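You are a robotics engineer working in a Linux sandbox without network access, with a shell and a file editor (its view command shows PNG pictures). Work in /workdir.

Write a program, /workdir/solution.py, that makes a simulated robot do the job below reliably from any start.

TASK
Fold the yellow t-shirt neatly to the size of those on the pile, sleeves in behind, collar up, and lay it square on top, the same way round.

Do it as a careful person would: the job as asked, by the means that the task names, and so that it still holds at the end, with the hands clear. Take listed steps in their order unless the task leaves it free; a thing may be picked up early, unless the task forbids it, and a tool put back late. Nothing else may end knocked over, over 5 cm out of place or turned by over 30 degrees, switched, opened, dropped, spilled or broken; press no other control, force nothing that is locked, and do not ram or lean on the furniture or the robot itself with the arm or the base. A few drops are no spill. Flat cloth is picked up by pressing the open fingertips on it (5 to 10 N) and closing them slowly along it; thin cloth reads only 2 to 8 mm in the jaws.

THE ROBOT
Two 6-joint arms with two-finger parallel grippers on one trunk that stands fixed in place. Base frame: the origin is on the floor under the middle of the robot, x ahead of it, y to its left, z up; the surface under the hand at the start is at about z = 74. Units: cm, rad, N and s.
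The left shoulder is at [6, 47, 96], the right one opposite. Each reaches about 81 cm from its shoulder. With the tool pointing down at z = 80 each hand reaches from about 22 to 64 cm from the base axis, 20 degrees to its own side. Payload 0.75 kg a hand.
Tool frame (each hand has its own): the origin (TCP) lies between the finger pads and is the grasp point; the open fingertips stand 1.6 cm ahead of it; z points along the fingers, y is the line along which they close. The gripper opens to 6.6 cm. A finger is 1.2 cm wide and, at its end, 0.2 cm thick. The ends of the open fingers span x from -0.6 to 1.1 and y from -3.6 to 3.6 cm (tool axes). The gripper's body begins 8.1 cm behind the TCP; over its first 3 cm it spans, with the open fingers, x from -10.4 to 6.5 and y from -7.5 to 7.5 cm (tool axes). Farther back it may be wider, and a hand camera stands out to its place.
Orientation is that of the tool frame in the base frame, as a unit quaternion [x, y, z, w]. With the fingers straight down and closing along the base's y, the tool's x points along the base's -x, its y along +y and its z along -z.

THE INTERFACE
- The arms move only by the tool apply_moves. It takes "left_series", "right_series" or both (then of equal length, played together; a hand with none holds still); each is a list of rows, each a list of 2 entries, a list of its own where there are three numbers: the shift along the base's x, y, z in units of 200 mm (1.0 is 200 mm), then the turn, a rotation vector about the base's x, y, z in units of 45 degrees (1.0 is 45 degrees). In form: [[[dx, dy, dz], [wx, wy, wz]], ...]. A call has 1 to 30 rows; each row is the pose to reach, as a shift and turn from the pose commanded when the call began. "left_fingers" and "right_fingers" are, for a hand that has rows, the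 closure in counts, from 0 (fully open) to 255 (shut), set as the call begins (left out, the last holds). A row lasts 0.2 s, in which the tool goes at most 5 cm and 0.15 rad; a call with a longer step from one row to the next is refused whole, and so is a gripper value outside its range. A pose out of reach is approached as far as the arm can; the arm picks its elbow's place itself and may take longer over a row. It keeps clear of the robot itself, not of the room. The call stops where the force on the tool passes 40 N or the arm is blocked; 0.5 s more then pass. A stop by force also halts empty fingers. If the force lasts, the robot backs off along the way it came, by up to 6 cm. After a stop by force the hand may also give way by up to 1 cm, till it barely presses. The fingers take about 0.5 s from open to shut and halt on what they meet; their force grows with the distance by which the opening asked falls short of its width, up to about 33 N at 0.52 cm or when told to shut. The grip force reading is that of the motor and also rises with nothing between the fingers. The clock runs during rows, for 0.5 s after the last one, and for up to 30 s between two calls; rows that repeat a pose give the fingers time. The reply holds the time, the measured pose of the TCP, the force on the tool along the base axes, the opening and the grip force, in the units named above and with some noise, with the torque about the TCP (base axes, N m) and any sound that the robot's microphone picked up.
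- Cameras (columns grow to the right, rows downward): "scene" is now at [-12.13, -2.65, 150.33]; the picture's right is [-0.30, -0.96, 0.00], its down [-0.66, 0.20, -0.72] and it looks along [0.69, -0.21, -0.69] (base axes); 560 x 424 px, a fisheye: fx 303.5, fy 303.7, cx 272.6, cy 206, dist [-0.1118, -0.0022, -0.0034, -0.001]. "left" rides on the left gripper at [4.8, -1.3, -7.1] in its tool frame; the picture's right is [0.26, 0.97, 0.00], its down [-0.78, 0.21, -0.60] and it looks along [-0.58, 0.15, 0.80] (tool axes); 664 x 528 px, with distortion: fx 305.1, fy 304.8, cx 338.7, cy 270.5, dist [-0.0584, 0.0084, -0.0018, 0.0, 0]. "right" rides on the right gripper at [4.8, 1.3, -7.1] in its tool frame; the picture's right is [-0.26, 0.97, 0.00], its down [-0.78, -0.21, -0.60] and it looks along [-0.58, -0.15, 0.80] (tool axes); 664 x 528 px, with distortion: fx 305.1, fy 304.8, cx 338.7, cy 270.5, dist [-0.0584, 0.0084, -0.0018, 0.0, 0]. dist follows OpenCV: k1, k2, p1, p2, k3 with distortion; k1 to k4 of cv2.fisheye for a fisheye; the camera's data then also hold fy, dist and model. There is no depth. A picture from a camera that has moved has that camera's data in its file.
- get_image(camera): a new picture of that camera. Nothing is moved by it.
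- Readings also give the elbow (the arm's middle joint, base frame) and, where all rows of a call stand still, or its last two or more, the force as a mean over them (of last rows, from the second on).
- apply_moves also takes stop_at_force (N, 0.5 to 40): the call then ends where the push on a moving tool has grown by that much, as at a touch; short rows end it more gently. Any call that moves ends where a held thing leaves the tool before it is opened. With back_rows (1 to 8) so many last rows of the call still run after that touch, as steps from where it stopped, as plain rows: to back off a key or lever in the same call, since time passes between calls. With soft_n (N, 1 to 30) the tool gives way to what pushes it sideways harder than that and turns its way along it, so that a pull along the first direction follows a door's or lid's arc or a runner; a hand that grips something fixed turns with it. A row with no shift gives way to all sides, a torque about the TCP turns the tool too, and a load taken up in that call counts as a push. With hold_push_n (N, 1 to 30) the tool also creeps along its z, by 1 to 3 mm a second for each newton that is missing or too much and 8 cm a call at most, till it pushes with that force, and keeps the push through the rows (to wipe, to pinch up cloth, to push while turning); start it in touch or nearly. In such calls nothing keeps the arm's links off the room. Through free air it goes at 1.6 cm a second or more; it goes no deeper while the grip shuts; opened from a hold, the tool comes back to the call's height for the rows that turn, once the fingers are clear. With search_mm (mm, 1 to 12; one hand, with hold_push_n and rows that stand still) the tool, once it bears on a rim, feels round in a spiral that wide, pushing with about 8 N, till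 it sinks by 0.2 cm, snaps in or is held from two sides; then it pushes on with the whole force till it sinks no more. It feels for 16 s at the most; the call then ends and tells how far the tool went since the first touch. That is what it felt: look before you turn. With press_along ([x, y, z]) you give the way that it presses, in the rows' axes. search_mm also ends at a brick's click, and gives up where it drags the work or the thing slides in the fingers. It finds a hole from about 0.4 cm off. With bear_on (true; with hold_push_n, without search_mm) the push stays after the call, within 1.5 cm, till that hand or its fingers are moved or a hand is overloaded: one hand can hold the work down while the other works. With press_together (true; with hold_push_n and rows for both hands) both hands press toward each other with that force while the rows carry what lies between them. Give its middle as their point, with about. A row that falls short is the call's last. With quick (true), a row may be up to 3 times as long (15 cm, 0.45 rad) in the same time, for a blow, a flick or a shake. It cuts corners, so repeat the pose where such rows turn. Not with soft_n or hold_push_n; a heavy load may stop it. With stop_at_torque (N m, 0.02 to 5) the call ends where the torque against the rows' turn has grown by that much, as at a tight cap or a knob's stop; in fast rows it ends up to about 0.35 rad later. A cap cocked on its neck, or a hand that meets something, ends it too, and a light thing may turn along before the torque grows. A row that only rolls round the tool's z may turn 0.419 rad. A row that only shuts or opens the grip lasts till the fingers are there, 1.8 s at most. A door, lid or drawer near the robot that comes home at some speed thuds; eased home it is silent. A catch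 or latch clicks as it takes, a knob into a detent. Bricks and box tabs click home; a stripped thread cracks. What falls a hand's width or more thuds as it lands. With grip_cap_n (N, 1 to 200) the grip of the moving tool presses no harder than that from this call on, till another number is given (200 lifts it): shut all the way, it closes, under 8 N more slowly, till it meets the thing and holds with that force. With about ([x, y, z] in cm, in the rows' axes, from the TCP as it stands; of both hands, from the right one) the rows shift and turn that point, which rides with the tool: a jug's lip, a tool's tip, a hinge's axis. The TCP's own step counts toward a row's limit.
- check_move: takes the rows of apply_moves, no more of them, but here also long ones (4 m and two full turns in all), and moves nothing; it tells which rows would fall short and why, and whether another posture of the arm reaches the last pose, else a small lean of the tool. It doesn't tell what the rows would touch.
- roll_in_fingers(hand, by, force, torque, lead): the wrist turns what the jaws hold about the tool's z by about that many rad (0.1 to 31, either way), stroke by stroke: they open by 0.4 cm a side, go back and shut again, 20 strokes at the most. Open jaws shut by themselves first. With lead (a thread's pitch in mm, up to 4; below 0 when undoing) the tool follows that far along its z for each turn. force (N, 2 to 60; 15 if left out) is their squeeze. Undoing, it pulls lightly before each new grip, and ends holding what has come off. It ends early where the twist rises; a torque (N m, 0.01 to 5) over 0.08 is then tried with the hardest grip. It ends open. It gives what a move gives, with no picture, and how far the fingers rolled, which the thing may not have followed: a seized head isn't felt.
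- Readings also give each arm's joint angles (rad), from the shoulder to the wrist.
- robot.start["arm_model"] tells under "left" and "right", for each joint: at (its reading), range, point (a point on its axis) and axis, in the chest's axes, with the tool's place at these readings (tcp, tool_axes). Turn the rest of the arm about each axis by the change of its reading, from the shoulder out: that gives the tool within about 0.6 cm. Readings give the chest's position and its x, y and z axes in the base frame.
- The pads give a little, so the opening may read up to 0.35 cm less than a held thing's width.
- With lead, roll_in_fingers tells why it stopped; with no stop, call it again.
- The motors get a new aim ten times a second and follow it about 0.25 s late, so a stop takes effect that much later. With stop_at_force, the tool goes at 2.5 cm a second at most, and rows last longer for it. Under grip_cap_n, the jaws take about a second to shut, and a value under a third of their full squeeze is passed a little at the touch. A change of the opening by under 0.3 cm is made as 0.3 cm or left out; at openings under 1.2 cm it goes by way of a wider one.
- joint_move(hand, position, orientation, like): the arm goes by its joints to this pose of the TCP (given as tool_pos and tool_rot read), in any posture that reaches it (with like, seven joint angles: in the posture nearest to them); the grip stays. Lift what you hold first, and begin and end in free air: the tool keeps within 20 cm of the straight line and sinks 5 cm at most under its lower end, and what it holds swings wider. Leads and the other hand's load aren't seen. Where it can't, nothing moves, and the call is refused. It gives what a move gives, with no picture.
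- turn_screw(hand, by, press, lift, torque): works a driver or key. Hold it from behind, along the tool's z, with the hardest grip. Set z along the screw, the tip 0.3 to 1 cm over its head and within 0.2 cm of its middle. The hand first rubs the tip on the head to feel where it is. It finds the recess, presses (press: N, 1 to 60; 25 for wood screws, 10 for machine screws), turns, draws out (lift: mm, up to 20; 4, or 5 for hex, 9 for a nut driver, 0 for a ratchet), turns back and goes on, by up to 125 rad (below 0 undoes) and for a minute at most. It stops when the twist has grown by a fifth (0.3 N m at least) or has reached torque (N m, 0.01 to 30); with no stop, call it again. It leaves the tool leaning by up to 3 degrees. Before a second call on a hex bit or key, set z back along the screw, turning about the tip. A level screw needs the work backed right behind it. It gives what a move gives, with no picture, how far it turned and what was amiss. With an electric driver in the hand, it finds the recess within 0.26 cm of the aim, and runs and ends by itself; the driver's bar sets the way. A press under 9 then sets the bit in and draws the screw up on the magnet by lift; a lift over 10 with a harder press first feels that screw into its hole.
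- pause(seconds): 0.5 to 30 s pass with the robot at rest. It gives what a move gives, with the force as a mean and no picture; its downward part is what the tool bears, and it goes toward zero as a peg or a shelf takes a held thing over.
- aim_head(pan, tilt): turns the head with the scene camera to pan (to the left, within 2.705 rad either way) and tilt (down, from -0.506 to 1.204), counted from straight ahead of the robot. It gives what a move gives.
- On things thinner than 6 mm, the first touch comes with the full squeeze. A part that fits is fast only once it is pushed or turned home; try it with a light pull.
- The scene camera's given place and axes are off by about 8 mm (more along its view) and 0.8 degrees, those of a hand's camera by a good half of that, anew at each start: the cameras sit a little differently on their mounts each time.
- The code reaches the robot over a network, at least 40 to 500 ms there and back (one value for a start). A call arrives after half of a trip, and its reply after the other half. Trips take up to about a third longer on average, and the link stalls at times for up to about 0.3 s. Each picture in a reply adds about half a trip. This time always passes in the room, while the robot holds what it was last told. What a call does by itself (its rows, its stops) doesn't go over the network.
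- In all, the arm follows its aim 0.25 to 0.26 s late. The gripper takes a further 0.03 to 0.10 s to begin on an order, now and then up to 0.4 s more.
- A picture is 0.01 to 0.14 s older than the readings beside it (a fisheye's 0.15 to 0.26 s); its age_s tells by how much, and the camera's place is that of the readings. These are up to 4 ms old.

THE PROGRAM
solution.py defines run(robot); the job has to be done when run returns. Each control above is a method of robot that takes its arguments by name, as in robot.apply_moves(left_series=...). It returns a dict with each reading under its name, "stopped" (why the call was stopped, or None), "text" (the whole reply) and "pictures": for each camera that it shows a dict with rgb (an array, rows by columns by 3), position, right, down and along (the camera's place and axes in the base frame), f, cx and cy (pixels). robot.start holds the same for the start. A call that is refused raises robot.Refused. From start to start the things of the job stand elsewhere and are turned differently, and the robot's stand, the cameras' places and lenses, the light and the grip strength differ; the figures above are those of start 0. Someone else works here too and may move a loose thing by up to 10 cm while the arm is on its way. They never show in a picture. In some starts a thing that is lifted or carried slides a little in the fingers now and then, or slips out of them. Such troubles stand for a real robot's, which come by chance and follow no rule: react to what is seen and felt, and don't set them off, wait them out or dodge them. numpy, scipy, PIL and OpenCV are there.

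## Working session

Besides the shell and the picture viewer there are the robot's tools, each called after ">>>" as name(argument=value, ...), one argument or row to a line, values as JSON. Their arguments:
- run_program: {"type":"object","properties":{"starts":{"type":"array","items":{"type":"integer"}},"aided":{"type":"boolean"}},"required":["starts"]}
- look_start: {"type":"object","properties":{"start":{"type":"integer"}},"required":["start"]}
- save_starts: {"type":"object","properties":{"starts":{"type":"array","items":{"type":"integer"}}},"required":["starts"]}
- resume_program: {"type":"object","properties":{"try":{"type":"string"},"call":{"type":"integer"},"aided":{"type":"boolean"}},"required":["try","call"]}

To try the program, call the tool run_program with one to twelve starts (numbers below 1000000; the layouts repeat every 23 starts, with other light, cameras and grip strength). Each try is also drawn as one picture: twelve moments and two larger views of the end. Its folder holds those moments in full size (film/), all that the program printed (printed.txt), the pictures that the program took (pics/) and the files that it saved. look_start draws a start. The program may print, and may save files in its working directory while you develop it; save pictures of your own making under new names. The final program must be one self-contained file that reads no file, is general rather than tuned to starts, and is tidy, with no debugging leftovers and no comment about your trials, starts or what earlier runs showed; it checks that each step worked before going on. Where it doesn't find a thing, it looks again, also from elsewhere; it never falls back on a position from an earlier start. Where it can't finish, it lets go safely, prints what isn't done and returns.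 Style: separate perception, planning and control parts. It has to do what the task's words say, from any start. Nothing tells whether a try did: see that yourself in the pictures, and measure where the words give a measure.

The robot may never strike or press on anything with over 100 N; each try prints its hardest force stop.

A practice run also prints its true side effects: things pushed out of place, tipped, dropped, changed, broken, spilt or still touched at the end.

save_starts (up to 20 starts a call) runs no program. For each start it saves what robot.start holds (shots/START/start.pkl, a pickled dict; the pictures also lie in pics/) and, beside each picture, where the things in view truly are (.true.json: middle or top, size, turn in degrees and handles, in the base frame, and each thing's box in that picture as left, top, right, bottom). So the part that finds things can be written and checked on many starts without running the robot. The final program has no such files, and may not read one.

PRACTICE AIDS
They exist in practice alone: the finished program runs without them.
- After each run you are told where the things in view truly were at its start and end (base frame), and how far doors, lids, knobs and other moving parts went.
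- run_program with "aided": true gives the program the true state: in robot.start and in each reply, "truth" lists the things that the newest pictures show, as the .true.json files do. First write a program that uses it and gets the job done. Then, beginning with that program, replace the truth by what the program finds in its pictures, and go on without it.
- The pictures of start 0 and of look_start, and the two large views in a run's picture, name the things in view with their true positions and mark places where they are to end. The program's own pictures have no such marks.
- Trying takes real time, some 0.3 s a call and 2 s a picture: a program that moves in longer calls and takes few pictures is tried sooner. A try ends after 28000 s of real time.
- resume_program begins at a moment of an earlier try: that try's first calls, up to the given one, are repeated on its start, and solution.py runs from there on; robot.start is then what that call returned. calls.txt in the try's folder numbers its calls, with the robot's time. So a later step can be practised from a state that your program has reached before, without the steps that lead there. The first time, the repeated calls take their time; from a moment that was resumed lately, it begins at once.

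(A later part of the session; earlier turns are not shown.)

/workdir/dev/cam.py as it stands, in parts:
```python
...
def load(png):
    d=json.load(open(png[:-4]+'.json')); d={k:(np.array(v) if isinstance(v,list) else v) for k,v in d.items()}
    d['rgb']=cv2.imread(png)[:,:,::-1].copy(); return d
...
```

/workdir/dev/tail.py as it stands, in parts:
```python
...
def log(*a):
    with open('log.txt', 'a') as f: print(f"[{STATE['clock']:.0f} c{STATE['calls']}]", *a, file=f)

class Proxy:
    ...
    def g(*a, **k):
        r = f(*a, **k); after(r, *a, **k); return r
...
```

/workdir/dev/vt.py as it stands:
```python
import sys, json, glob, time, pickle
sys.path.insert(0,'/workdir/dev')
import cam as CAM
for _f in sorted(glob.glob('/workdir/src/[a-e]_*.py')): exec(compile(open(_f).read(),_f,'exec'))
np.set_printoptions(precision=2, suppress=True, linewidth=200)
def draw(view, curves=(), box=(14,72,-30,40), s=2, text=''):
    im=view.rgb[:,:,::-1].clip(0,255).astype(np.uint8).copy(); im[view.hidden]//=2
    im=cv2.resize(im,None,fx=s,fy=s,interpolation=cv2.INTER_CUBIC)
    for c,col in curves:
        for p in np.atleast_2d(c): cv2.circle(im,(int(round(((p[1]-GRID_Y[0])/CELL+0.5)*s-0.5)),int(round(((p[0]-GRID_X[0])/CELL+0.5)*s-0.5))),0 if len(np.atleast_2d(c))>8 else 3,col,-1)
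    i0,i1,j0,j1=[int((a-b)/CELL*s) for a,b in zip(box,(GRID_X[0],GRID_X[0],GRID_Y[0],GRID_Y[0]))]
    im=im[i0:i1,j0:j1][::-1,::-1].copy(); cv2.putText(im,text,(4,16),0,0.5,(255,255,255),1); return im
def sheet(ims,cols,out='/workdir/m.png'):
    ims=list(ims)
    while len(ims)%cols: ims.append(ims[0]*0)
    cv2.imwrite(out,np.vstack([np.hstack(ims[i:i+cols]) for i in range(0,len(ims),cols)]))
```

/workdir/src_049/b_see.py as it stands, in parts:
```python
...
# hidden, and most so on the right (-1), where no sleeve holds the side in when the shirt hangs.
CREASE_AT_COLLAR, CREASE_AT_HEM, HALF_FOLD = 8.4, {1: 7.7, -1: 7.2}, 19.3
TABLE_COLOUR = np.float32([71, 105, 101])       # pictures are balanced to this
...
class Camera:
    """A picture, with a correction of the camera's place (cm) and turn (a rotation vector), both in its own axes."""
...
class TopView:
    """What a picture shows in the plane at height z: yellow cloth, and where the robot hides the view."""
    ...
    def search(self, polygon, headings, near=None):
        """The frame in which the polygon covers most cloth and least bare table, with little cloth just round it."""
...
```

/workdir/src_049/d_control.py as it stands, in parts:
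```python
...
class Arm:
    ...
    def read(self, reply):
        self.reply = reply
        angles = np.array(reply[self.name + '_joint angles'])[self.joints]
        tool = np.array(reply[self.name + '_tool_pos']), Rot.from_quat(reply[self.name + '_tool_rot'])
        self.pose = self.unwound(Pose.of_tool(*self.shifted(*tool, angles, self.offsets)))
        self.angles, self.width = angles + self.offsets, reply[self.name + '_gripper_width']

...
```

View /workdir/m.png

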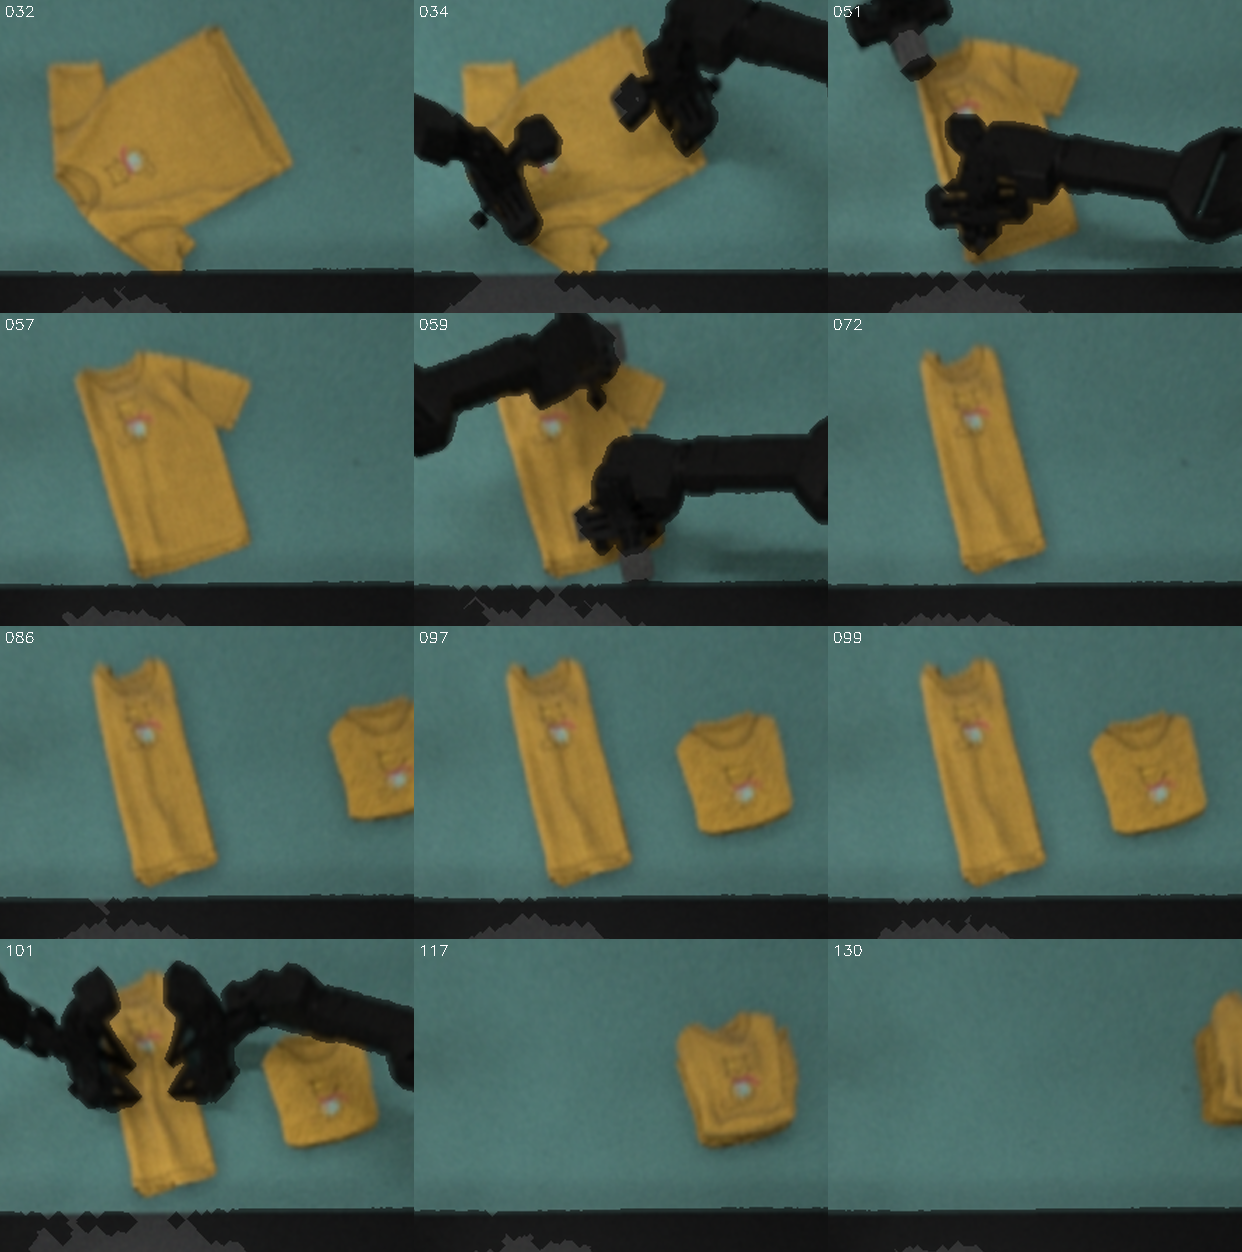

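```bash
cd /workdir/dev; cat > hr.py <<'E'
import sys,re,glob,os,numpy as np
num=lambda s:np.array(list(map(float,s.split())))
R=[]
for r in sys.argv[1:]:
  for d in sorted(glob.glob(f'/workdir/runs/{r}_start*')):
    try:
        L=open(d+'/log.txt').read().splitlines()
        pk=[l for l in L if '] packet' in l][0]; g=lambda k:num(re.search(k+r' \[(.*?)\]',pk)[1])
        sh=num([l for l in L if '] shirt' in l][-1].split('hem [')[1][:-1])
        i=[k for k,l in enumerate(L) if 'picked OntoPile True' in l][-1]; j=[k for k,l in enumerate(L[:i]) if '] collar' in l][-1]
        W=[re.findall(r'w([\d.]+)',l) for l in L[j:i] if '] pinch' in l]
        pin=[l for l in L[j:i] if '] pinch' in l][-1]; P=[num(x) for x in re.findall(r'[lr] \[(.*?)\]',pin)]
        x,y,h=map(float,re.search(r'\((.*?)\)',L[j])[1].split(',')); u=np.array([np.cos(np.radians(h)),np.sin(np.radians(h))]); A=np.array([u,[-u[1],u[0]]])
        ph=float(re.search(r'\((.*?)\)',[l for l in L[:i] if '] pile' in l][-1])[1].split(',')[2])
        R.append((g('hem')[3],g('hem')[1],g('neck')[1],sh[3],sh[1],*(A@(P[0][:2]-[x,y])),*(A@(P[1][:2]-[x,y])),ph-h,d[-12:],W))
    except Exception as e: pass
print(' hemR  hemL neckv   sR    sL   Lu    Lv    Ru    Rv   turn')
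for r in sorted(R): print(' '.join('%5.1f'%x for x in r[:10]),r[10],*['/'.join(w) for w in r[11]])
X=np.array([r[:10] for r in R]); print(np.corrcoef(X.T)[:2].round(2))
E
python hr.py 041 046 048; cat mkx2.py x5.py; sed -n 80,102p ../runs/049_start503/calls.txt
```

```text
 hemR  hemL neckv   sR    sL   Lu    Lv    Ru    Rv   turn
-12.4   4.8   1.6  -5.2   3.3 -18.3   2.6 -18.2  -2.8  -3.0 041_start318 0.59/0.62
-12.1   8.7   2.4  -3.4   4.4 -18.4   2.4 -17.4  -2.6  19.0 041_start307 0.58/0.43 0.58/0.45
-11.0   3.7   0.1  -3.3   1.9 -18.3   2.7 -18.0  -2.8   4.0 041_start319 0.78/0.75
-10.8   2.3  -2.3  -5.4   3.0 -18.5   1.9 -18.1  -1.9  13.0 041_start321 0.62/0.5
-10.2   6.0  -1.4  -2.9   2.8 -19.3   2.7 -18.5  -2.2  11.0 048_start417 0.51/0.43 0.51/0.51
-10.0   4.4   0.5  -3.8   2.3 -18.5   2.8 -18.1  -2.4 -12.0 041_start316 0.68/0.6
 -9.0   3.8   0.7  -3.2   2.5 -18.4   2.6 -17.9  -2.8 -12.0 041_start303 0.6/0.78
 -8.6   4.1  -0.7  -3.8   3.1 -18.4   2.6 -17.9  -2.9 -14.0 041_start312 0.51/0.77
 -7.6   3.8   0.7  -3.2   0.9 -18.8   2.5 -17.9  -2.7   5.0 041_start299 0.57/0.48
 -7.5   6.6   0.2  -3.0   5.2 -19.2   2.8 -18.9  -2.7 -14.0 048_start418 0.55/0.55
 -7.3   5.4   1.3  -1.4   3.3 -19.5   2.8 -19.0  -2.5  10.0 048_start413 0.65/0.79
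 -7.0   5.6   1.6  -2.6   3.4 -19.5   2.9 -18.8  -2.9   7.0 048_start422 0.69/0.58
 -6.5   5.3  -0.6  -0.5   4.1 -19.1   2.7 -18.8  -2.8  -6.0 046_start410 0.58/0.55
 -6.4   8.0  -0.1  -2.0   5.5 -19.3   2.9 -18.9  -2.5   3.0 046_start411 0.47/0.54
 -6.2   5.8   0.6  -2.7   2.6 -19.4   2.6 -19.2  -2.7 -10.0 048_start412 0.57/0.56
 -6.0   2.5   0.0  -1.4   3.3 -19.4   2.6 -18.9  -2.8 -12.0 046_start404 0.63/0.63
 -5.9   9.2  -1.2  -4.2   3.8 -18.7   2.3 -18.9  -2.6 -15.0 048_start415 0.43/0.51 0.59/0.51
 -5.7   3.7   0.7  -4.5   2.2 -18.6   2.8 -18.2  -2.8   3.0 041_start308 0.87/0.45
 -5.6   4.0   0.1  -1.3   1.5 -18.5   2.0 -18.3  -2.0 -11.0 041_start310 0.85/0.88
 -5.6   7.6   0.4  -3.4   2.3 -19.1   2.7 -19.2  -2.6  17.0 048_start416 0.66/0.62
 -5.5   7.6  -0.5  -1.6   3.1 -19.2   2.7 -18.3  -2.2 -16.0 048_start420 0.7/0.43 0.66/0.66
 -5.3   6.4   0.9  -3.1   3.8 -19.2   2.8 -18.9  -2.6  -1.0 048_start414 0.84/0.8
 -5.2   8.7   0.4  -2.3   2.8 -18.4   1.7 -18.0  -1.9 -18.0 041_start305 0.6/0.73
 -5.0   7.8  -0.2  -2.6   3.1 -19.2   2.9 -19.0  -2.6  12.0 048_start419 0.81/0.5
 -4.9   3.4   0.3   0.2   2.4 -19.4   2.7 -18.9  -2.8  -9.0 046_start407 0.65/0.74
 -4.9   4.7  -0.2  -1.9   2.5 -19.3   2.8 -19.1  -2.6  -9.0 046_start403 0.73/0.62
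 -4.8   6.9  -0.2  -1.6   1.8 -19.1   3.0 -19.0  -2.6  -2.0 048_start401 0.84/0.64
 -4.6   3.4  -0.0  -1.4   1.9 -19.2   2.8 -18.9  -2.7  -8.0 046_start405 0.8/0.8
 -4.0   1.6   0.0  -1.6   0.0 -19.4   2.9 -18.8  -2.9  10.0 046_start409 0.63/0.53
 -3.9   2.0  -0.4  -0.0   0.3 -19.4   2.9 -19.0  -2.5 -16.0 046_start402 0.82/0.9
 -3.8   8.1   1.3  -3.3   3.6 -18.4   1.9 -18.2  -2.0  13.0 041_start301 0.69/0.76
 -3.7   5.5  -1.8  -1.7   2.4 -19.4   2.9 -19.0  -2.5  -8.0 046_start400 0.55/0.55
 -3.6   3.1   0.7  -3.0   2.1 -19.4   2.8 -18.9  -2.6 -11.0 046_start406 0.65/0.82
 -3.6   7.2   0.9  -3.6   3.6 -19.4   2.9 -18.7  -2.8 -27.0 048_start421 0.53/0.53
 -3.4   3.7  -3.8   0.1   0.2 -19.2   2.7 -18.6  -2.3   2.0 046_start401 0.56/0.44 0.56/0.64
 -3.1   3.7  -0.9  -0.7   1.3 -19.2   2.8 -18.8  -2.6 -11.0 046_start408 0.74/0.51
[[ 1.   -0.01 -0.24  0.59 -0.32 -0.58  0.19 -0.63  0.07 -0.31]
 [-0.01  1.    0.23 -0.22  0.63  0.09 -0.21 -0.01  0.23  0.09]]
"""mkx2.py variant.py 'assignments' try:call ... : builds solution.py for resume_program on several tries"""
import sys, pickle, glob, re, numpy as np
T={}
for a in sys.argv[3:]:
    t,c=a.split(':'); d=f'/workdir/runs/{t}'; s=t.split('start')[1]
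    st=pickle.load(open(f'/workdir/shots/{s}/start.pkl','rb')); L=open(d+'/log.txt').read().splitlines()
    nums=[list(map(float,x.split())) for x in re.findall(r'\[([^\]c]*)\]',[l for l in L if 'calibrated' in l][0])]
    clock=float(open(d+'/calls.txt').read().splitlines()[int(c)-1].split()[1])
    piles=[l for l in L if '] pile (' in l and int(re.search(r' c(\d+)\]',l)[1])<=int(c)]
    pile=tuple(map(float,re.search(r'pile \((.*?)\)',piles[-1])[1].split(',')))
    T[clock]=dict(name=t,model=st['arm_model'],corr=np.load(d+'/corr.npy').tolist(),offs=dict(left=nums[1],right=nums[2]),pile=pile)
src=''.join(open(f).read() for f in sorted(glob.glob('/workdir/src/[a-e]_*.py')))
pre=f"\nTRIES={T!r}\n".replace('array(','np.array(').replace('np.np.','np.')
body='''
def resumed(robot):
    T = TRIES[min(TRIES, key=lambda c: abs(c - robot.start['clock']))]; log('resumed', T['name'], TAG)
    robot.start.setdefault('arm_model', T['model'])
    job = Job(Proxy(robot)); job.correction = np.array(T['corr']); np.save('corr.npy', job.correction)
    for h, arm in job.arms.items(): arm.calibrate(np.radians(T['offs'][h]))
    job.gaze, job.heading, job.pile = job.VANTAGES[0][0], 15, Frame(T['pile'][:2], T['pile'][2])
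    return job
'''
open('/workdir/solution.py','w').write(src+open('/workdir/dev/tail.py').read()+pre+body+open(sys.argv[1]).read()+'\n'+sys.argv[2]+f'\nTAG={sys.argv[2]!r}\n')
print(sorted(T))
USE_TRUTH = False; WATCH = False
def snap(tag):
    job = STATE['job']; job.camera(); s, _ = true_things(); l, r = (job.arms[h].pose.p for h in HANDS)
    f = Frame((l + r)[:2] / 2, job.arms['left'].goal.yaw + 90)
    if s: print(tag, 'z %.0f' % l[2], 'w', *[a.width for a in job.arms.values()], *[np.r_[f.local(q[:2]), q[2] - l[2]] for q in s['own_corners'] + [s['neck']]])
plain_carry = Hands.carry
def carry(self, way):
    if not WATCH: return plain_carry(self, way)
    snap('first')
    for i, stretch in enumerate(way[1:]):
        self.follow([stretch]); snap(i)
        if i == 2: self.robot.pause(seconds=3); snap('paused'); [self.robot.get_image(camera=h) for h in HANDS]
    return True
Hands.carry = carry
def run(robot):
    job = resumed(robot)
    try:
        job.lay_on_pile(); close_up(job)
        print(*[l[:200] for l in open('log.txt') if 'packet' in l or 'picked' in l or 'STOP' in l])
    except Exception: print(traceback.format_exc()[-600:])
80 139.1 s apply_moves
81 140.9 s apply_moves
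82 142.9 s apply_moves
83 143.0 s get_image
84 146.5 s apply_moves
85 146.7 s get_image
86 151.3 s apply_moves
87 151.4 s get_image
88 153.1 s apply_moves
89 155.0 s apply_moves
90 156.0 s apply_moves
91 158.4 s apply_moves
92 160.2 s apply_moves
93 162.3 s apply_moves
94 163.5 s apply_moves
95 165.5 s apply_moves
96 167.5 s apply_moves
97 168.8 s apply_moves
98 170.2 s apply_moves
99 175.7 s apply_moves
100 177.1 s apply_moves
101 177.2 s get_image
102 181.2 s apply_moves
```

```bash
cd /workdir; cat runs/043*/printed.txt runs/044*/printed.txt; ls -d runs/04[2-7]*; for d in runs/042* runs/045* runs/047*; do echo $d; cat $d/printed.txt | cut -c1-220; done 2>/dev/null | head -60
```

```text
first z 77 w 0.6 0.62 [-15.7   1.7  -2.7] [-15.2  -3.7  -2.7] [10.9  3.  -2.4] [ 8.9 -0.7 -2.8] [15.4  1.7 -2.3]
0 z 96 w 0.6 0.62 [ -0.3   4.4 -17.6] [  0.1  -8.  -16.9] [  1.    2.7 -13.6] [ -0.3  -0.8 -12.3] [  3.2   1.6 -16.2]
1 z 100 w 0.6 0.62 [  0.    3.4 -17.6] [ -1.1  -8.9 -15.1] [  1.8   1.2 -12.9] [ -0.5  -1.8 -12. ] [  2.7  -0.5 -15.9]
2 z 99 w 0.6 0.62 [ -0.2   1.6 -17.5] [ -0.9  -9.1 -14.7] [  2.1   0.6 -12.6] [ -0.1  -2.3 -11.8] [  3.4  -1.  -15.5]
paused z 99 w 0.6 0.62 [ -0.1   1.5 -17.5] [ -1.1  -9.1 -14.7] [  2.1   0.6 -12.6] [ -0.1  -2.3 -11.7] [  3.3  -1.1 -15.5]
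3 z 97 w 0.6 0.62 [ -0.6   2.6 -17.6] [ -0.4  -8.7 -16.3] [  0.9   2.2 -13.4] [ -0.3  -1.6 -12.1] [  3.2   1.4 -16.1]
4 z 87 w 0.6 0.62 [ 8.3  2.3 -8.9] [  6.7  -9.2 -10.3] [ 8.   1.  -8.2] [ 5.5 -2.1 -8. ] [  9.8  -0.3 -11.4]
5 z 81 w 0.6 0.62 [13.1  3.  -1. ] [13.7 -8.8 -2.6] [12.4  1.7 -1.1] [10.2 -1.8 -2. ] [15.1  0.5 -2.5]
[172 c7] picked OntoPile True 0.6 0.62
 [203 c29] packet neck [8.5 0.4] centre [-0.5 -0.5] corners [ 7.6  8.7 -8.2  8.2 -9.1 -8.   7.8 -9.3] hem [ 6.6  3.   7.  -8.8] top 81.9 pile moved [0.1 0.2 0.4]

first z 77 w 0.65 0.62 [-14.8   2.4  -2.5] [-14.8  -3.1  -2.5] [11.4  3.  -1.8] [ 9.7 -0.7 -2.6] [16.2  0.3 -2.5]
0 z 96 w 0.65 0.62 [ -0.2   3.4 -16.2] [  0.3  -7.4 -16.4] [  1.6   1.1 -14.7] [ -0.7  -0.3 -13.2] [  2.2   0.2 -17. ]
1 z 100 w 0.65 0.62 [ -0.2   2.8 -16.2] [ -1.   -8.6 -14.8] [  1.5  -0.2 -13.9] [ -1.  -1. -13.] [  1.6  -1.5 -16.4]
2 z 99 w 0.65 0.62 [  0.1   1.7 -15.8] [ -0.9  -8.6 -14.9] [  1.7   0.1 -13.9] [ -0.7  -1.  -12.8] [  1.7  -1.1 -16.4]
paused z 99 w 0.65 0.62 [ -0.    1.6 -15.8] [ -0.9  -8.7 -14.9] [  1.7  -0.  -13.9] [ -0.7  -1.1 -12.8] [  1.7  -1.3 -16.4]
3 z 97 w 0.65 0.62 [ -0.    2.3 -16.2] [ -0.7  -8.4 -16. ] [  1.6   0.7 -14.6] [ -0.8  -0.5 -13.3] [  1.9  -0.3 -17. ]
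4 z 87 w 0.65 0.62 [ 7.4  1.6 -8.5] [  6.7  -8.7 -10.6] [ 8.2 -0.1 -8.9] [ 5.3 -1.  -8.3] [  9.7  -0.9 -11.8]
5 z 81 w 0.65 0.62 [13.3  2.  -2.3] [13.4 -9.  -2.8] [13.8  0.3 -1.6] [11.7 -0.9 -2.6] [15.8 -0.6 -3. ]
[171 c7] picked OntoPile True 0.65 0.62
 [202 c29] packet neck [ 8.3 -0.7] centre [-1.  -0.7] corners [  7.7   8.7  -9.8   7.7 -10.   -7.5   6.4 -10.9] hem [ 5.8  2.   5.8 -9. ] top 81.8 pile moved [0.1 0.2 0.3]

runs/043_start316
runs/044_start316
runs/046_start400
runs/046_start401
runs/046_start402
runs/046_start403
runs/046_start404
runs/046_start405
runs/046_start406
runs/046_start407
runs/046_start408
runs/046_start409
runs/046_start410
runs/046_start411
runs/042*
runs/045*
runs/047*
```

```bash
cd /workdir; diff runs/046_start400/solution.py runs/048_start401/solution.py | cut -c1-200 | grep -v KEYS; sed -n '/^KEYS/,$p' runs/046_start400/solution.py | tail -n +2
```

```text
119c119
< CREASE_AT_COLLAR, CREASE_AT_HEM, HALF_FOLD = 8.3, {1: 7.4, -1: 6.4}, 19.3
---
> CREASE_AT_COLLAR, CREASE_AT_HEM, HALF_FOLD = 8.3, {1: 7.4, -1: 7.2}, 19.3
337a338,343
> def cloth_beyond(view, start, end):
>     """The area (cm2) of cloth that sticks out to the left of a crease."""
>     u, v = np.meshgrid(np.arange(0, np.linalg.norm(end - start), 0.5), np.arange(2.5, 8, 0.5))
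>     return np.sum(view.sample(view.depth, Frame(start, bearing(end - start)).at(u, v)) > 0) / 4
> 
> 
481c487,488
<     TAUT, CREASE = 0.4, 8.6
---
>     TAUT, CREASE, laying = 0.4, 8.6, 5
>     PATH = ((3.2, 16.5), (11.7, 12.5), (14.7, 6.5))
502c509
<                 (hands((57, 7), 19, 15.5, right_lean=(5, 0)), 2.2), (hands((57, 19.5), 18, 3, right_lean=(3, 12)), 2.2),
---
>                 *((hands((57, y), 19, z, right_lean=(5, 0)), 2.2) for y, z in self.PATH), (hands((57, 19.5), 18, 3, right_lean=(3, 12)), 2.2),
528c535
<     ASIDE, LEAN, SLANT = 3.0, 42, 0.2
---
>     ASIDE, LEAN, SLANT = 3.0, 42, 0.15
531,532c538,541
<     def __init__(self, arms, strip, pile):
<         self.middle, self.pile = strip.moved(-HALF_FOLD), pile
---
>     NUDGE = 0.6                                 # sliding the pile home moves the shirt on it that way
> 
>     def __init__(self, arms, strip, pile, home):
>         self.middle, self.pile = strip.moved(-HALF_FOLD), pile.moved(0, -np.clip(pile.offset(home)[1] / 5, -1, 1) * self.NUDGE)
995c1004,1007
<         self.fold((self.heading - 180, self.heading), plan)
---
>         def lies_under(view, _):
>             return cloth_beyond(view, self.arms['right'].pose.p[:2], self.arms['left'].pose.p[:2]) < 3
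> 
>         self.fold((self.heading - 180, self.heading), plan, lies_under)
1018c1030
<             return OntoPile(self.arms, find_strip(TopView(camera, TABLE + 1), self.heading), self.see_pile(camera))
---
>             return OntoPile(self.arms, find_strip(TopView(camera, TABLE + 1), self.heading), self.see_pile(camera), self.home)
1117a1130
>     if s: log('tips', r.local(np.array(s['own_corners'])[2:, :2]).ravel())
1188a1202
> wrapf(G, 'cloth_beyond', lambda r, *a: log('beyond', r))
1203c1217
---
1206,1207c1220,1221
<     CREASE_AT_HEM[-1] = (7.2, 6.3, 6.3)[v % 3]
<     if v % 3 == 2: SecondSide.ARC = ((1.03, 1.05), (0.44, 0.5))
---
>     if v % 2 == 0: FirstSide.PATH, FirstSide.laying = ((7, 15.5),), 3
>     if v // 2 % 2: CREASE_AT_HEM.update({1: 7.9, -1: 7.8}); FirstSide.CREASE = SecondSide.CREASE = 8.4
1210a1225,1228
> wrapf(Hands, 'pick_up', lambda r, self, fold, t: STATE.update(fold=fold))
> def held(r, self, way):
>     if isinstance(STATE['fold'], OntoPile): STATE['job'].camera(); packet('held')
> wrapf(Hands, 'carry', held)
USE_TRUTH = False
def variant(v):
    CREASE_AT_HEM[-1] = (7.2, 6.3, 6.3)[v % 3]
    if v % 3 == 2: SecondSide.ARC = ((1.03, 1.05), (0.44, 0.5))
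    return dict(V=v)
#---
wrapf(Job, 'lay_on_pile', lambda r, job: close_up(job, 'before'))
```

```bash
cd /workdir; sed -i 's/8.4, {1: 7.7, -1: 7.2}, 19.3/8.4, {1: 7.7, -1: 6.8}, 19.3/' src/b_see.py; grep -n "19.3" src/b_see.py; cat src/[a-e]_*.py > solution.py; python -c "import solution"
```

```text
17:CREASE_AT_COLLAR, CREASE_AT_HEM, HALF_FOLD = 8.4, {1: 7.7, -1: 6.8}, 19.3
```

>>> run_program(
  starts=[512,513,514,515,516,517,518,519,520,521,522,526],
)

```text
start 512: the program ran to its end; ended at 210 s after 117 calls; force stops 0; side effects: none; picture: runs/050_start512/film.png
truly, at the start (base frame, cm): yellow t-shirt middle [45.6, 4.0, 74.2], its own corners (two of the hem, then the upper outer ends) [[25.1, -11.1, 74.2], [25.1, 19.1, 74.3], [55.7, 27.0, 74.3], [55.7, -19.0, 74.3]], the middle of its top edge [63.6, 4.0, 74.2], 100% lying open; folded yellow t-shirt middle [36.8, -29.3, 77.0], turned -95.0 degrees; folded yellow t-shirt middle [37.2, -30.0, 75.0], turned -98.0 degrees
truly, at the end (base frame, cm): yellow t-shirt middle [36.7, -28.1, 79.4], its own corners (two of the hem, then the upper outer ends) [[44.0, -23.9, 78.6], [40.0, -34.4, 79.1], [44.3, -27.5, 78.7], [41.6, -29.1, 78.3]], the middle of its top edge [47.0, -29.8, 77.1], 31% lying open; folded yellow t-shirt middle [36.8, -28.2, 77.0], turned -98.0 degrees; folded yellow t-shirt middle [37.4, -27.7, 75.0], turned -96.0 degrees

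start 513: the program ran to its end; ended at 354 s after 202 calls; force stops 3, the hardest at 40 N; side effects: none; picture: runs/050_start513/film.png
truly, at the start (base frame, cm): yellow t-shirt middle [40.6, -1.0, 74.2], its own corners (two of the hem, then the upper outer ends) [[20.1, -16.1, 74.2], [20.1, 14.1, 74.3], [50.7, 22.0, 74.3], [50.7, -24.0, 74.3]], the middle of its top edge [58.6, -1.0, 74.2], 100% lying open; folded yellow t-shirt middle [28.9, -31.0, 77.0], turned -90.0 degrees; folded yellow t-shirt middle [29.5, -31.7, 75.0], turned -93.0 degrees
truly, at the end (base frame, cm): yellow t-shirt middle [27.4, -30.4, 79.6], its own corners (two of the hem, then the upper outer ends) [[31.9, -25.1, 79.6], [31.7, -34.0, 79.3], [33.7, -27.5, 79.0], [32.2, -30.5, 78.4]], the middle of its top edge [38.4, -29.9, 78.0], 30% lying open; folded yellow t-shirt middle [28.3, -30.7, 77.0], turned -87.0 degrees

start 514: the program ran to its end; ended at 219 s after 119 calls; force stops 0; side effects: none; picture: runs/050_start514/film.png
truly, at the start (base frame, cm): yellow t-shirt middle [50.5, 13.2, 74.2], its own corners (two of the hem, then the upper outer ends) [[30.0, -1.9, 74.2], [29.9, 28.2, 74.2], [60.5, 36.3, 74.3], [60.7, -9.8, 74.3]], the middle of its top edge [68.5, 13.3, 74.2], 100% lying open; folded yellow t-shirt middle [49.7, -25.7, 77.0], turned -83.0 degrees; folded yellow t-shirt middle [50.4, -26.0, 75.0], turned -86.0 degrees
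truly, at the end (base frame, cm): yellow t-shirt middle [48.0, -26.5, 79.5], its own corners (two of the hem, then the upper outer ends) [[55.8, -21.9, 78.6], [54.6, -32.2, 78.9], [55.1, -22.2, 79.9], [52.9, -30.3, 79.2]], the middle of its top edge [57.5, -25.3, 78.5], 27% lying open; folded yellow t-shirt middle [48.4, -27.2, 77.0], turned -89.0 degrees; folded yellow t-shirt middle [49.3, -26.1, 75.0], turned -87.0 degrees

start 515: the program ran to its end; ended at 270 s after 128 calls; force stops 0; side effects: none; picture: runs/050_start515/film.png
truly, at the start (base frame, cm): yellow t-shirt middle [45.6, 4.0, 74.2], its own corners (two of the hem, then the upper outer ends) [[25.1, -11.1, 74.2], [25.1, 19.1, 74.3], [55.7, 27.0, 74.3], [55.7, -19.0, 74.3]], the middle of its top edge [63.6, 4.0, 74.2], 100% lying open; folded yellow t-shirt middle [39.4, -30.7, 77.0], turned -120.0 degrees; folded yellow t-shirt middle [39.0, -31.4, 75.0], turned -122.0 degrees
truly, at the end (base frame, cm): yellow t-shirt middle [37.4, -29.7, 79.7], its own corners (two of the hem, then the upper outer ends) [[45.0, -29.5, 78.6], [39.4, -35.8, 78.7], [44.4, -28.8, 79.6], [41.2, -36.2, 78.2]], the middle of its top edge [46.4, -34.0, 78.2], 27% lying open; folded yellow t-shirt middle [38.6, -30.7, 77.0], turned -116.0 degrees; folded yellow t-shirt middle [38.9, -30.4, 75.0], turned -116.0 degrees

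start 516: the program ran to its end; ended at 295 s after 149 calls; force stops 0; side effects: none; picture: runs/050_start516/film.png
truly, at the start (base frame, cm): yellow t-shirt middle [41.4, 14.4, 74.2], its own corners (two of the hem, then the upper outer ends) [[20.1, 0.5, 74.2], [21.8, 30.5, 74.2], [52.8, 36.8, 74.3], [50.2, -9.2, 74.3]], the middle of its top edge [59.4, 13.4, 74.2], 100% lying open; folded yellow t-shirt middle [34.7, -26.8, 77.0], turned -81.0 degrees; folded yellow t-shirt middle [35.4, -27.0, 75.0], turned -83.0 degrees
truly, at the end (base frame, cm): yellow t-shirt middle [32.9, -27.5, 79.3], its own corners (two of the hem, then the upper outer ends) [[38.8, -22.0, 78.8], [37.9, -34.8, 79.0], [39.9, -27.0, 78.5], [39.4, -25.4, 78.2]], the middle of its top edge [44.0, -26.5, 78.2], 32% lying open; folded yellow t-shirt middle [34.2, -27.3, 77.0], turned -86.0 degrees; folded yellow t-shirt middle [34.9, -25.9, 75.0], turned -83.0 degrees
Not done: making the shirt lie neat and square (the shirt juts out over the pile).

start 517: the program ran to its end; ended at 264 s after 157 calls; force stops 1, the hardest at 40 N; side effects: none; picture: runs/050_start517/film.png
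truly, at the start (base frame, cm): yellow t-shirt middle [40.0, 14.1, 74.2], its own corners (two of the hem, then the upper outer ends) [[18.9, -0.1, 74.2], [20.1, 29.9, 74.3], [51.0, 36.7, 74.3], [49.2, -9.3, 74.3]], the middle of its top edge [58.0, 13.4, 74.2], 100% lying open; folded yellow t-shirt middle [31.2, -26.0, 77.0], turned -78.0 degrees; folded yellow t-shirt middle [31.9, -26.2, 75.0], turned -81.0 degrees
truly, at the end (base frame, cm): yellow t-shirt middle [31.2, -24.9, 79.3], its own corners (two of the hem, then the upper outer ends) [[36.2, -13.4, 78.3], [36.8, -35.0, 75.0], [36.7, -22.3, 79.5], [37.2, -26.5, 78.4]], the middle of its top edge [42.1, -23.9, 78.2], 33% lying open; folded yellow t-shirt middle [32.0, -24.1, 77.0], turned -78.0 degrees

start 518: the program ran to its end; ended at 209 s after 128 calls; force stops 0; side effects: none; picture: runs/050_start518/film.png
truly, at the start (base frame, cm): yellow t-shirt middle [45.6, -11.0, 74.2], its own corners (two of the hem, then the upper outer ends) [[25.1, -26.1, 74.2], [25.1, 4.1, 74.3], [55.7, 12.0, 74.3], [55.7, -34.0, 74.3]], the middle of its top edge [63.6, -11.0, 74.2], 100% lying open; folded yellow t-shirt middle [35.1, -45.9, 77.0], turned -90.0 degrees; folded yellow t-shirt middle [35.7, -46.5, 75.0], turned -93.0 degrees
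truly, at the end (base frame, cm): yellow t-shirt middle [34.0, -43.8, 79.4], its own corners (two of the hem, then the upper outer ends) [[40.3, -40.1, 78.5], [39.2, -48.3, 78.5], [40.5, -40.6, 79.7], [40.8, -45.9, 78.2]], the middle of its top edge [45.0, -44.6, 78.1], 30% lying open; folded yellow t-shirt middle [34.8, -44.3, 77.0], turned -92.0 degrees; folded yellow t-shirt middle [35.5, -43.1, 75.0], turned -91.0 degrees

start 519: the program ran to its end; ended at 262 s after 152 calls; force stops 0; side effects: none; picture: runs/050_start519/film.png
truly, at the start (base frame, cm): yellow t-shirt middle [40.6, 9.0, 74.2], its own corners (two of the hem, then the upper outer ends) [[20.1, -6.1, 74.2], [20.1, 24.1, 74.3], [50.7, 32.0, 74.3], [50.7, -14.0, 74.3]], the middle of its top edge [58.6, 9.0, 74.2], 100% lying open; folded yellow t-shirt middle [39.4, -27.5, 77.0], turned -100.0 degrees; folded yellow t-shirt middle [39.7, -28.3, 75.0], turned -103.0 degrees
truly, at the end (base frame, cm): yellow t-shirt middle [39.2, -26.7, 79.2], its own corners (two of the hem, then the upper outer ends) [[46.1, -24.5, 78.5], [43.2, -34.6, 78.9], [46.5, -23.7, 79.2], [46.8, -28.7, 78.2]], the middle of its top edge [50.1, -27.8, 78.2], 32% lying open; folded yellow t-shirt middle [40.0, -27.7, 77.0], turned -100.0 degrees; folded yellow t-shirt middle [40.6, -26.6, 75.0], turned -98.0 degrees

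start 520: the program ran to its end; ended at 281 s after 136 calls; force stops 0; side effects: none; picture: runs/050_start520/film.png
truly, at the start (base frame, cm): yellow t-shirt middle [43.6, 1.4, 74.2], its own corners (two of the hem, then the upper outer ends) [[23.4, -14.1, 74.2], [22.8, 16.0, 74.2], [53.2, 24.6, 74.3], [54.2, -21.4, 74.3]], the middle of its top edge [61.6, 1.8, 74.2], 100% lying open; folded yellow t-shirt middle [37.9, -38.7, 77.0], turned -100.0 degrees; folded yellow t-shirt middle [38.2, -39.5, 75.0], turned -103.0 degrees
truly, at the end (base frame, cm): yellow t-shirt middle [36.5, -38.0, 79.4], its own corners (two of the hem, then the upper outer ends) [[44.2, -33.3, 78.7], [41.6, -43.8, 79.3], [43.6, -34.0, 79.6], [42.5, -41.1, 78.3]], the middle of its top edge [46.9, -40.0, 78.2], 29% lying open; folded yellow t-shirt middle [37.3, -38.2, 77.0], turned -94.0 degrees; folded yellow t-shirt middle [38.0, -37.4, 75.0], turned -94.0 degrees

start 521: the program ran to its end; ended at 218 s after 131 calls; force stops 0; side effects: none; picture: runs/050_start521/film.png
truly, at the start (base frame, cm): yellow t-shirt middle [40.6, -1.0, 74.2], its own corners (two of the hem, then the upper outer ends) [[20.1, -16.1, 74.2], [20.1, 14.1, 74.3], [50.7, 22.0, 74.3], [50.7, -24.0, 74.3]], the middle of its top edge [58.6, -1.0, 74.2], 100% lying open; folded yellow t-shirt middle [34.6, -37.1, 77.0], turned -109.0 degrees; folded yellow t-shirt middle [34.6, -38.0, 75.0], turned -111.0 degrees
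truly, at the end (base frame, cm): yellow t-shirt middle [33.9, -36.4, 79.5], its own corners (two of the hem, then the upper outer ends) [[39.5, -33.4, 78.6], [38.8, -41.1, 78.8], [41.5, -37.4, 78.4], [37.8, -39.3, 79.3]], the middle of its top edge [44.3, -38.6, 78.4], 29% lying open; folded yellow t-shirt middle [34.4, -37.1, 77.0], turned -108.0 degrees; folded yellow t-shirt middle [35.3, -36.1, 75.0], turned -105.0 degrees

start 522: the program ran to its end; ended at 238 s after 131 calls; force stops 0; side effects: none; picture: runs/050_start522/film.png
truly, at the start (base frame, cm): yellow t-shirt middle [40.6, -1.0, 74.2], its own corners (two of the hem, then the upper outer ends) [[20.1, -16.1, 74.2], [20.1, 14.1, 74.3], [50.7, 22.0, 74.3], [50.7, -24.0, 74.3]], the middle of its top edge [58.6, -1.0, 74.2], 100% lying open; folded yellow t-shirt middle [37.6, -36.7, 77.0], turned -94.0 degrees; folded yellow t-shirt middle [38.1, -37.4, 75.0], turned -97.0 degrees
truly, at the end (base frame, cm): yellow t-shirt middle [37.1, -35.5, 79.4], its own corners (two of the hem, then the upper outer ends) [[44.2, -30.3, 78.7], [42.7, -40.1, 79.0], [44.7, -33.8, 78.2], [42.9, -36.2, 78.5]], the middle of its top edge [47.8, -36.8, 78.0], 30% lying open; folded yellow t-shirt middle [37.7, -35.8, 77.0], turned -95.0 degrees; folded yellow t-shirt middle [38.5, -34.5, 75.0], turned -93.0 degrees

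start 526: the program ran to its end; ended at 209 s after 125 calls; force stops 0; side effects: none; picture: runs/050_start526/film.png
truly, at the start (base frame, cm): yellow t-shirt middle [45.6, -11.0, 74.2], its own corners (two of the hem, then the upper outer ends) [[25.1, -26.1, 74.2], [25.1, 4.1, 74.3], [55.7, 12.0, 74.3], [55.7, -34.0, 74.3]], the middle of its top edge [63.6, -11.0, 74.2], 100% lying open; folded yellow t-shirt middle [46.9, -47.7, 77.0], turned -92.0 degrees; folded yellow t-shirt middle [47.4, -48.4, 75.0], turned -94.0 degrees
truly, at the end (base frame, cm): yellow t-shirt middle [46.0, -46.7, 79.4], its own corners (two of the hem, then the upper outer ends) [[53.1, -43.1, 78.6], [50.1, -52.3, 79.5], [53.4, -43.3, 79.7], [52.4, -47.0, 78.2]], the middle of its top edge [56.6, -47.0, 78.4], 30% lying open; folded yellow t-shirt middle [47.1, -46.4, 77.0], turned -90.0 degrees; folded yellow t-shirt middle [47.6, -45.5, 75.0], turned -89.0 degrees
```

```bash
cd /workdir/dev; python fin.py 050; for s in 513 515 516 517 519 520; do echo $s; awk '{ if ($2-p>7.5) printf "%s:%.0f(%s) ", $1, $2-p, $4; p=$2 } END {print ""}' ../runs/050_start$s/calls.txt; done
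```

```text
513

515

516

517

519

520
```

View /workdir/m.png

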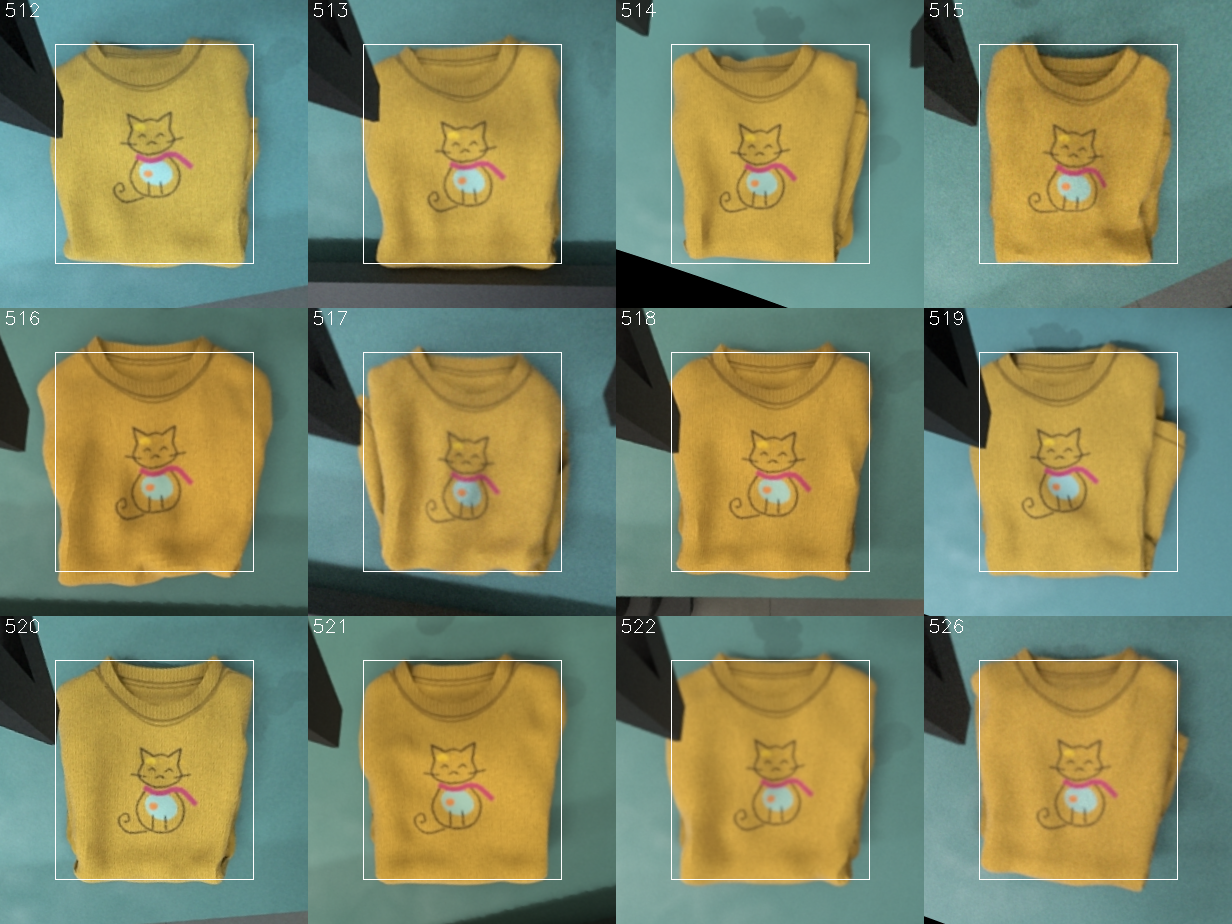

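View /workdir/runs/050_start517/film.png

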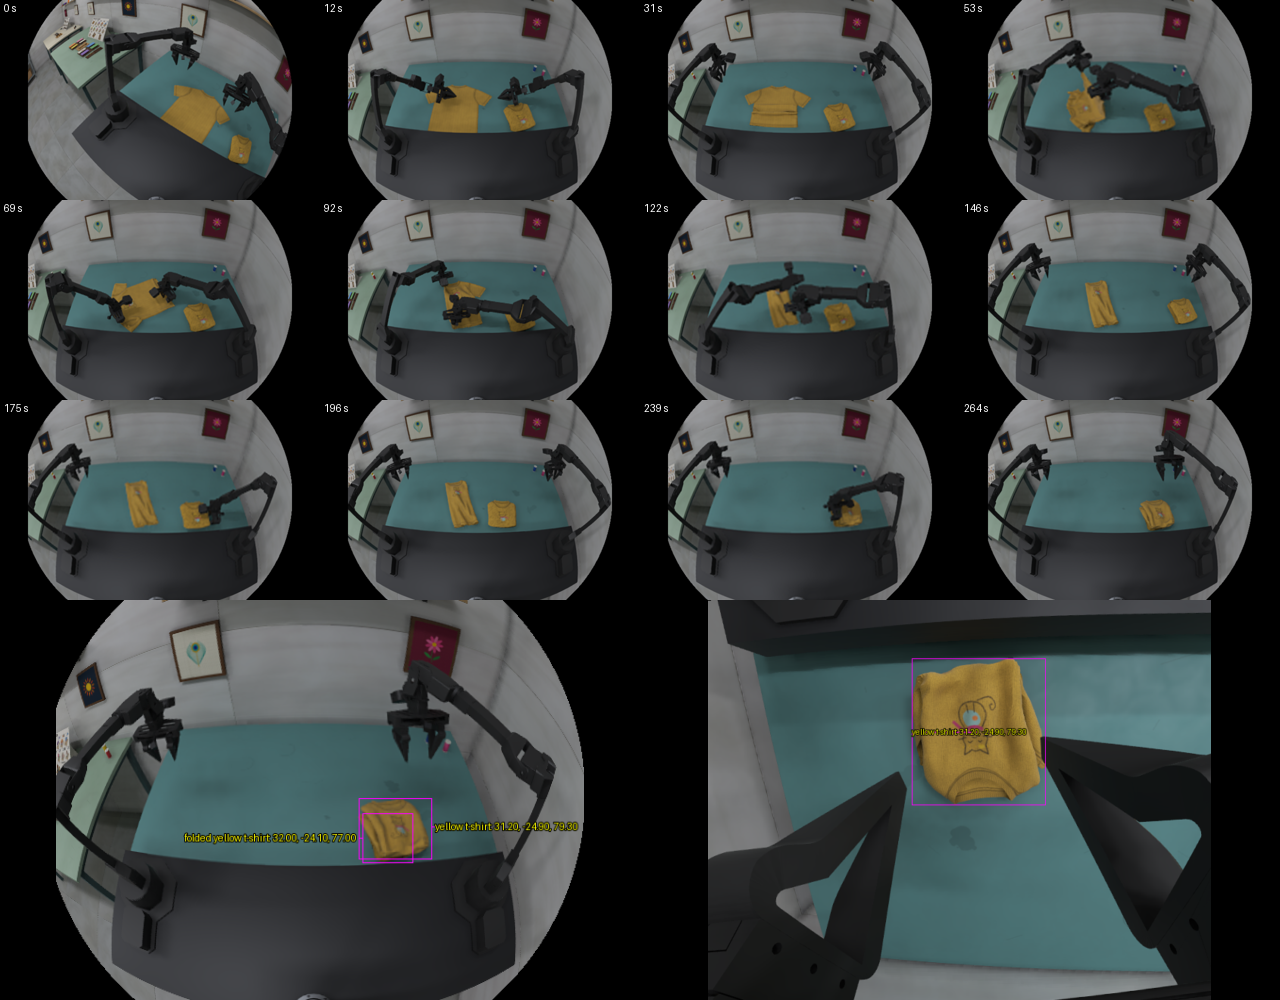

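```bash
cd /workdir/dev; cat > seq.py <<'E'
"""seq.py first count dir... : scene pictures without hands over the shirt, seen from above"""
from vt import *
import os
ims=[]
for d in sys.argv[2:]:
    d='/workdir/runs/'+d; fs=sorted(glob.glob(d+'/pics/*_scene.png'),key=lambda f:int(os.path.basename(f).split('_')[0]))[5:]
    row=[]
    for f in fs:
        try: v=TopView(Camera(CAM.load(f)))
        except Trouble: continue
        m=(v.xy[...,0]>24)&(v.xy[...,0]<60)&(abs(v.xy[...,1]-5)<25)
        if v.hidden[m].mean()<0.03:
            v.rgb=v.rgb*1.4; row.append(draw(v,box=(16,70,-16,40),s=1.35,text=d[-3:]+' '+os.path.basename(f)[:3]))
    n=int(sys.argv[1]); ims+=(row+[row[0]*0]*n)[:n]
sheet(ims,int(sys.argv[1]))
E
python seq.py 5 050_start517 050_start519 050_start516 050_start513
```

```text
(no output)
```

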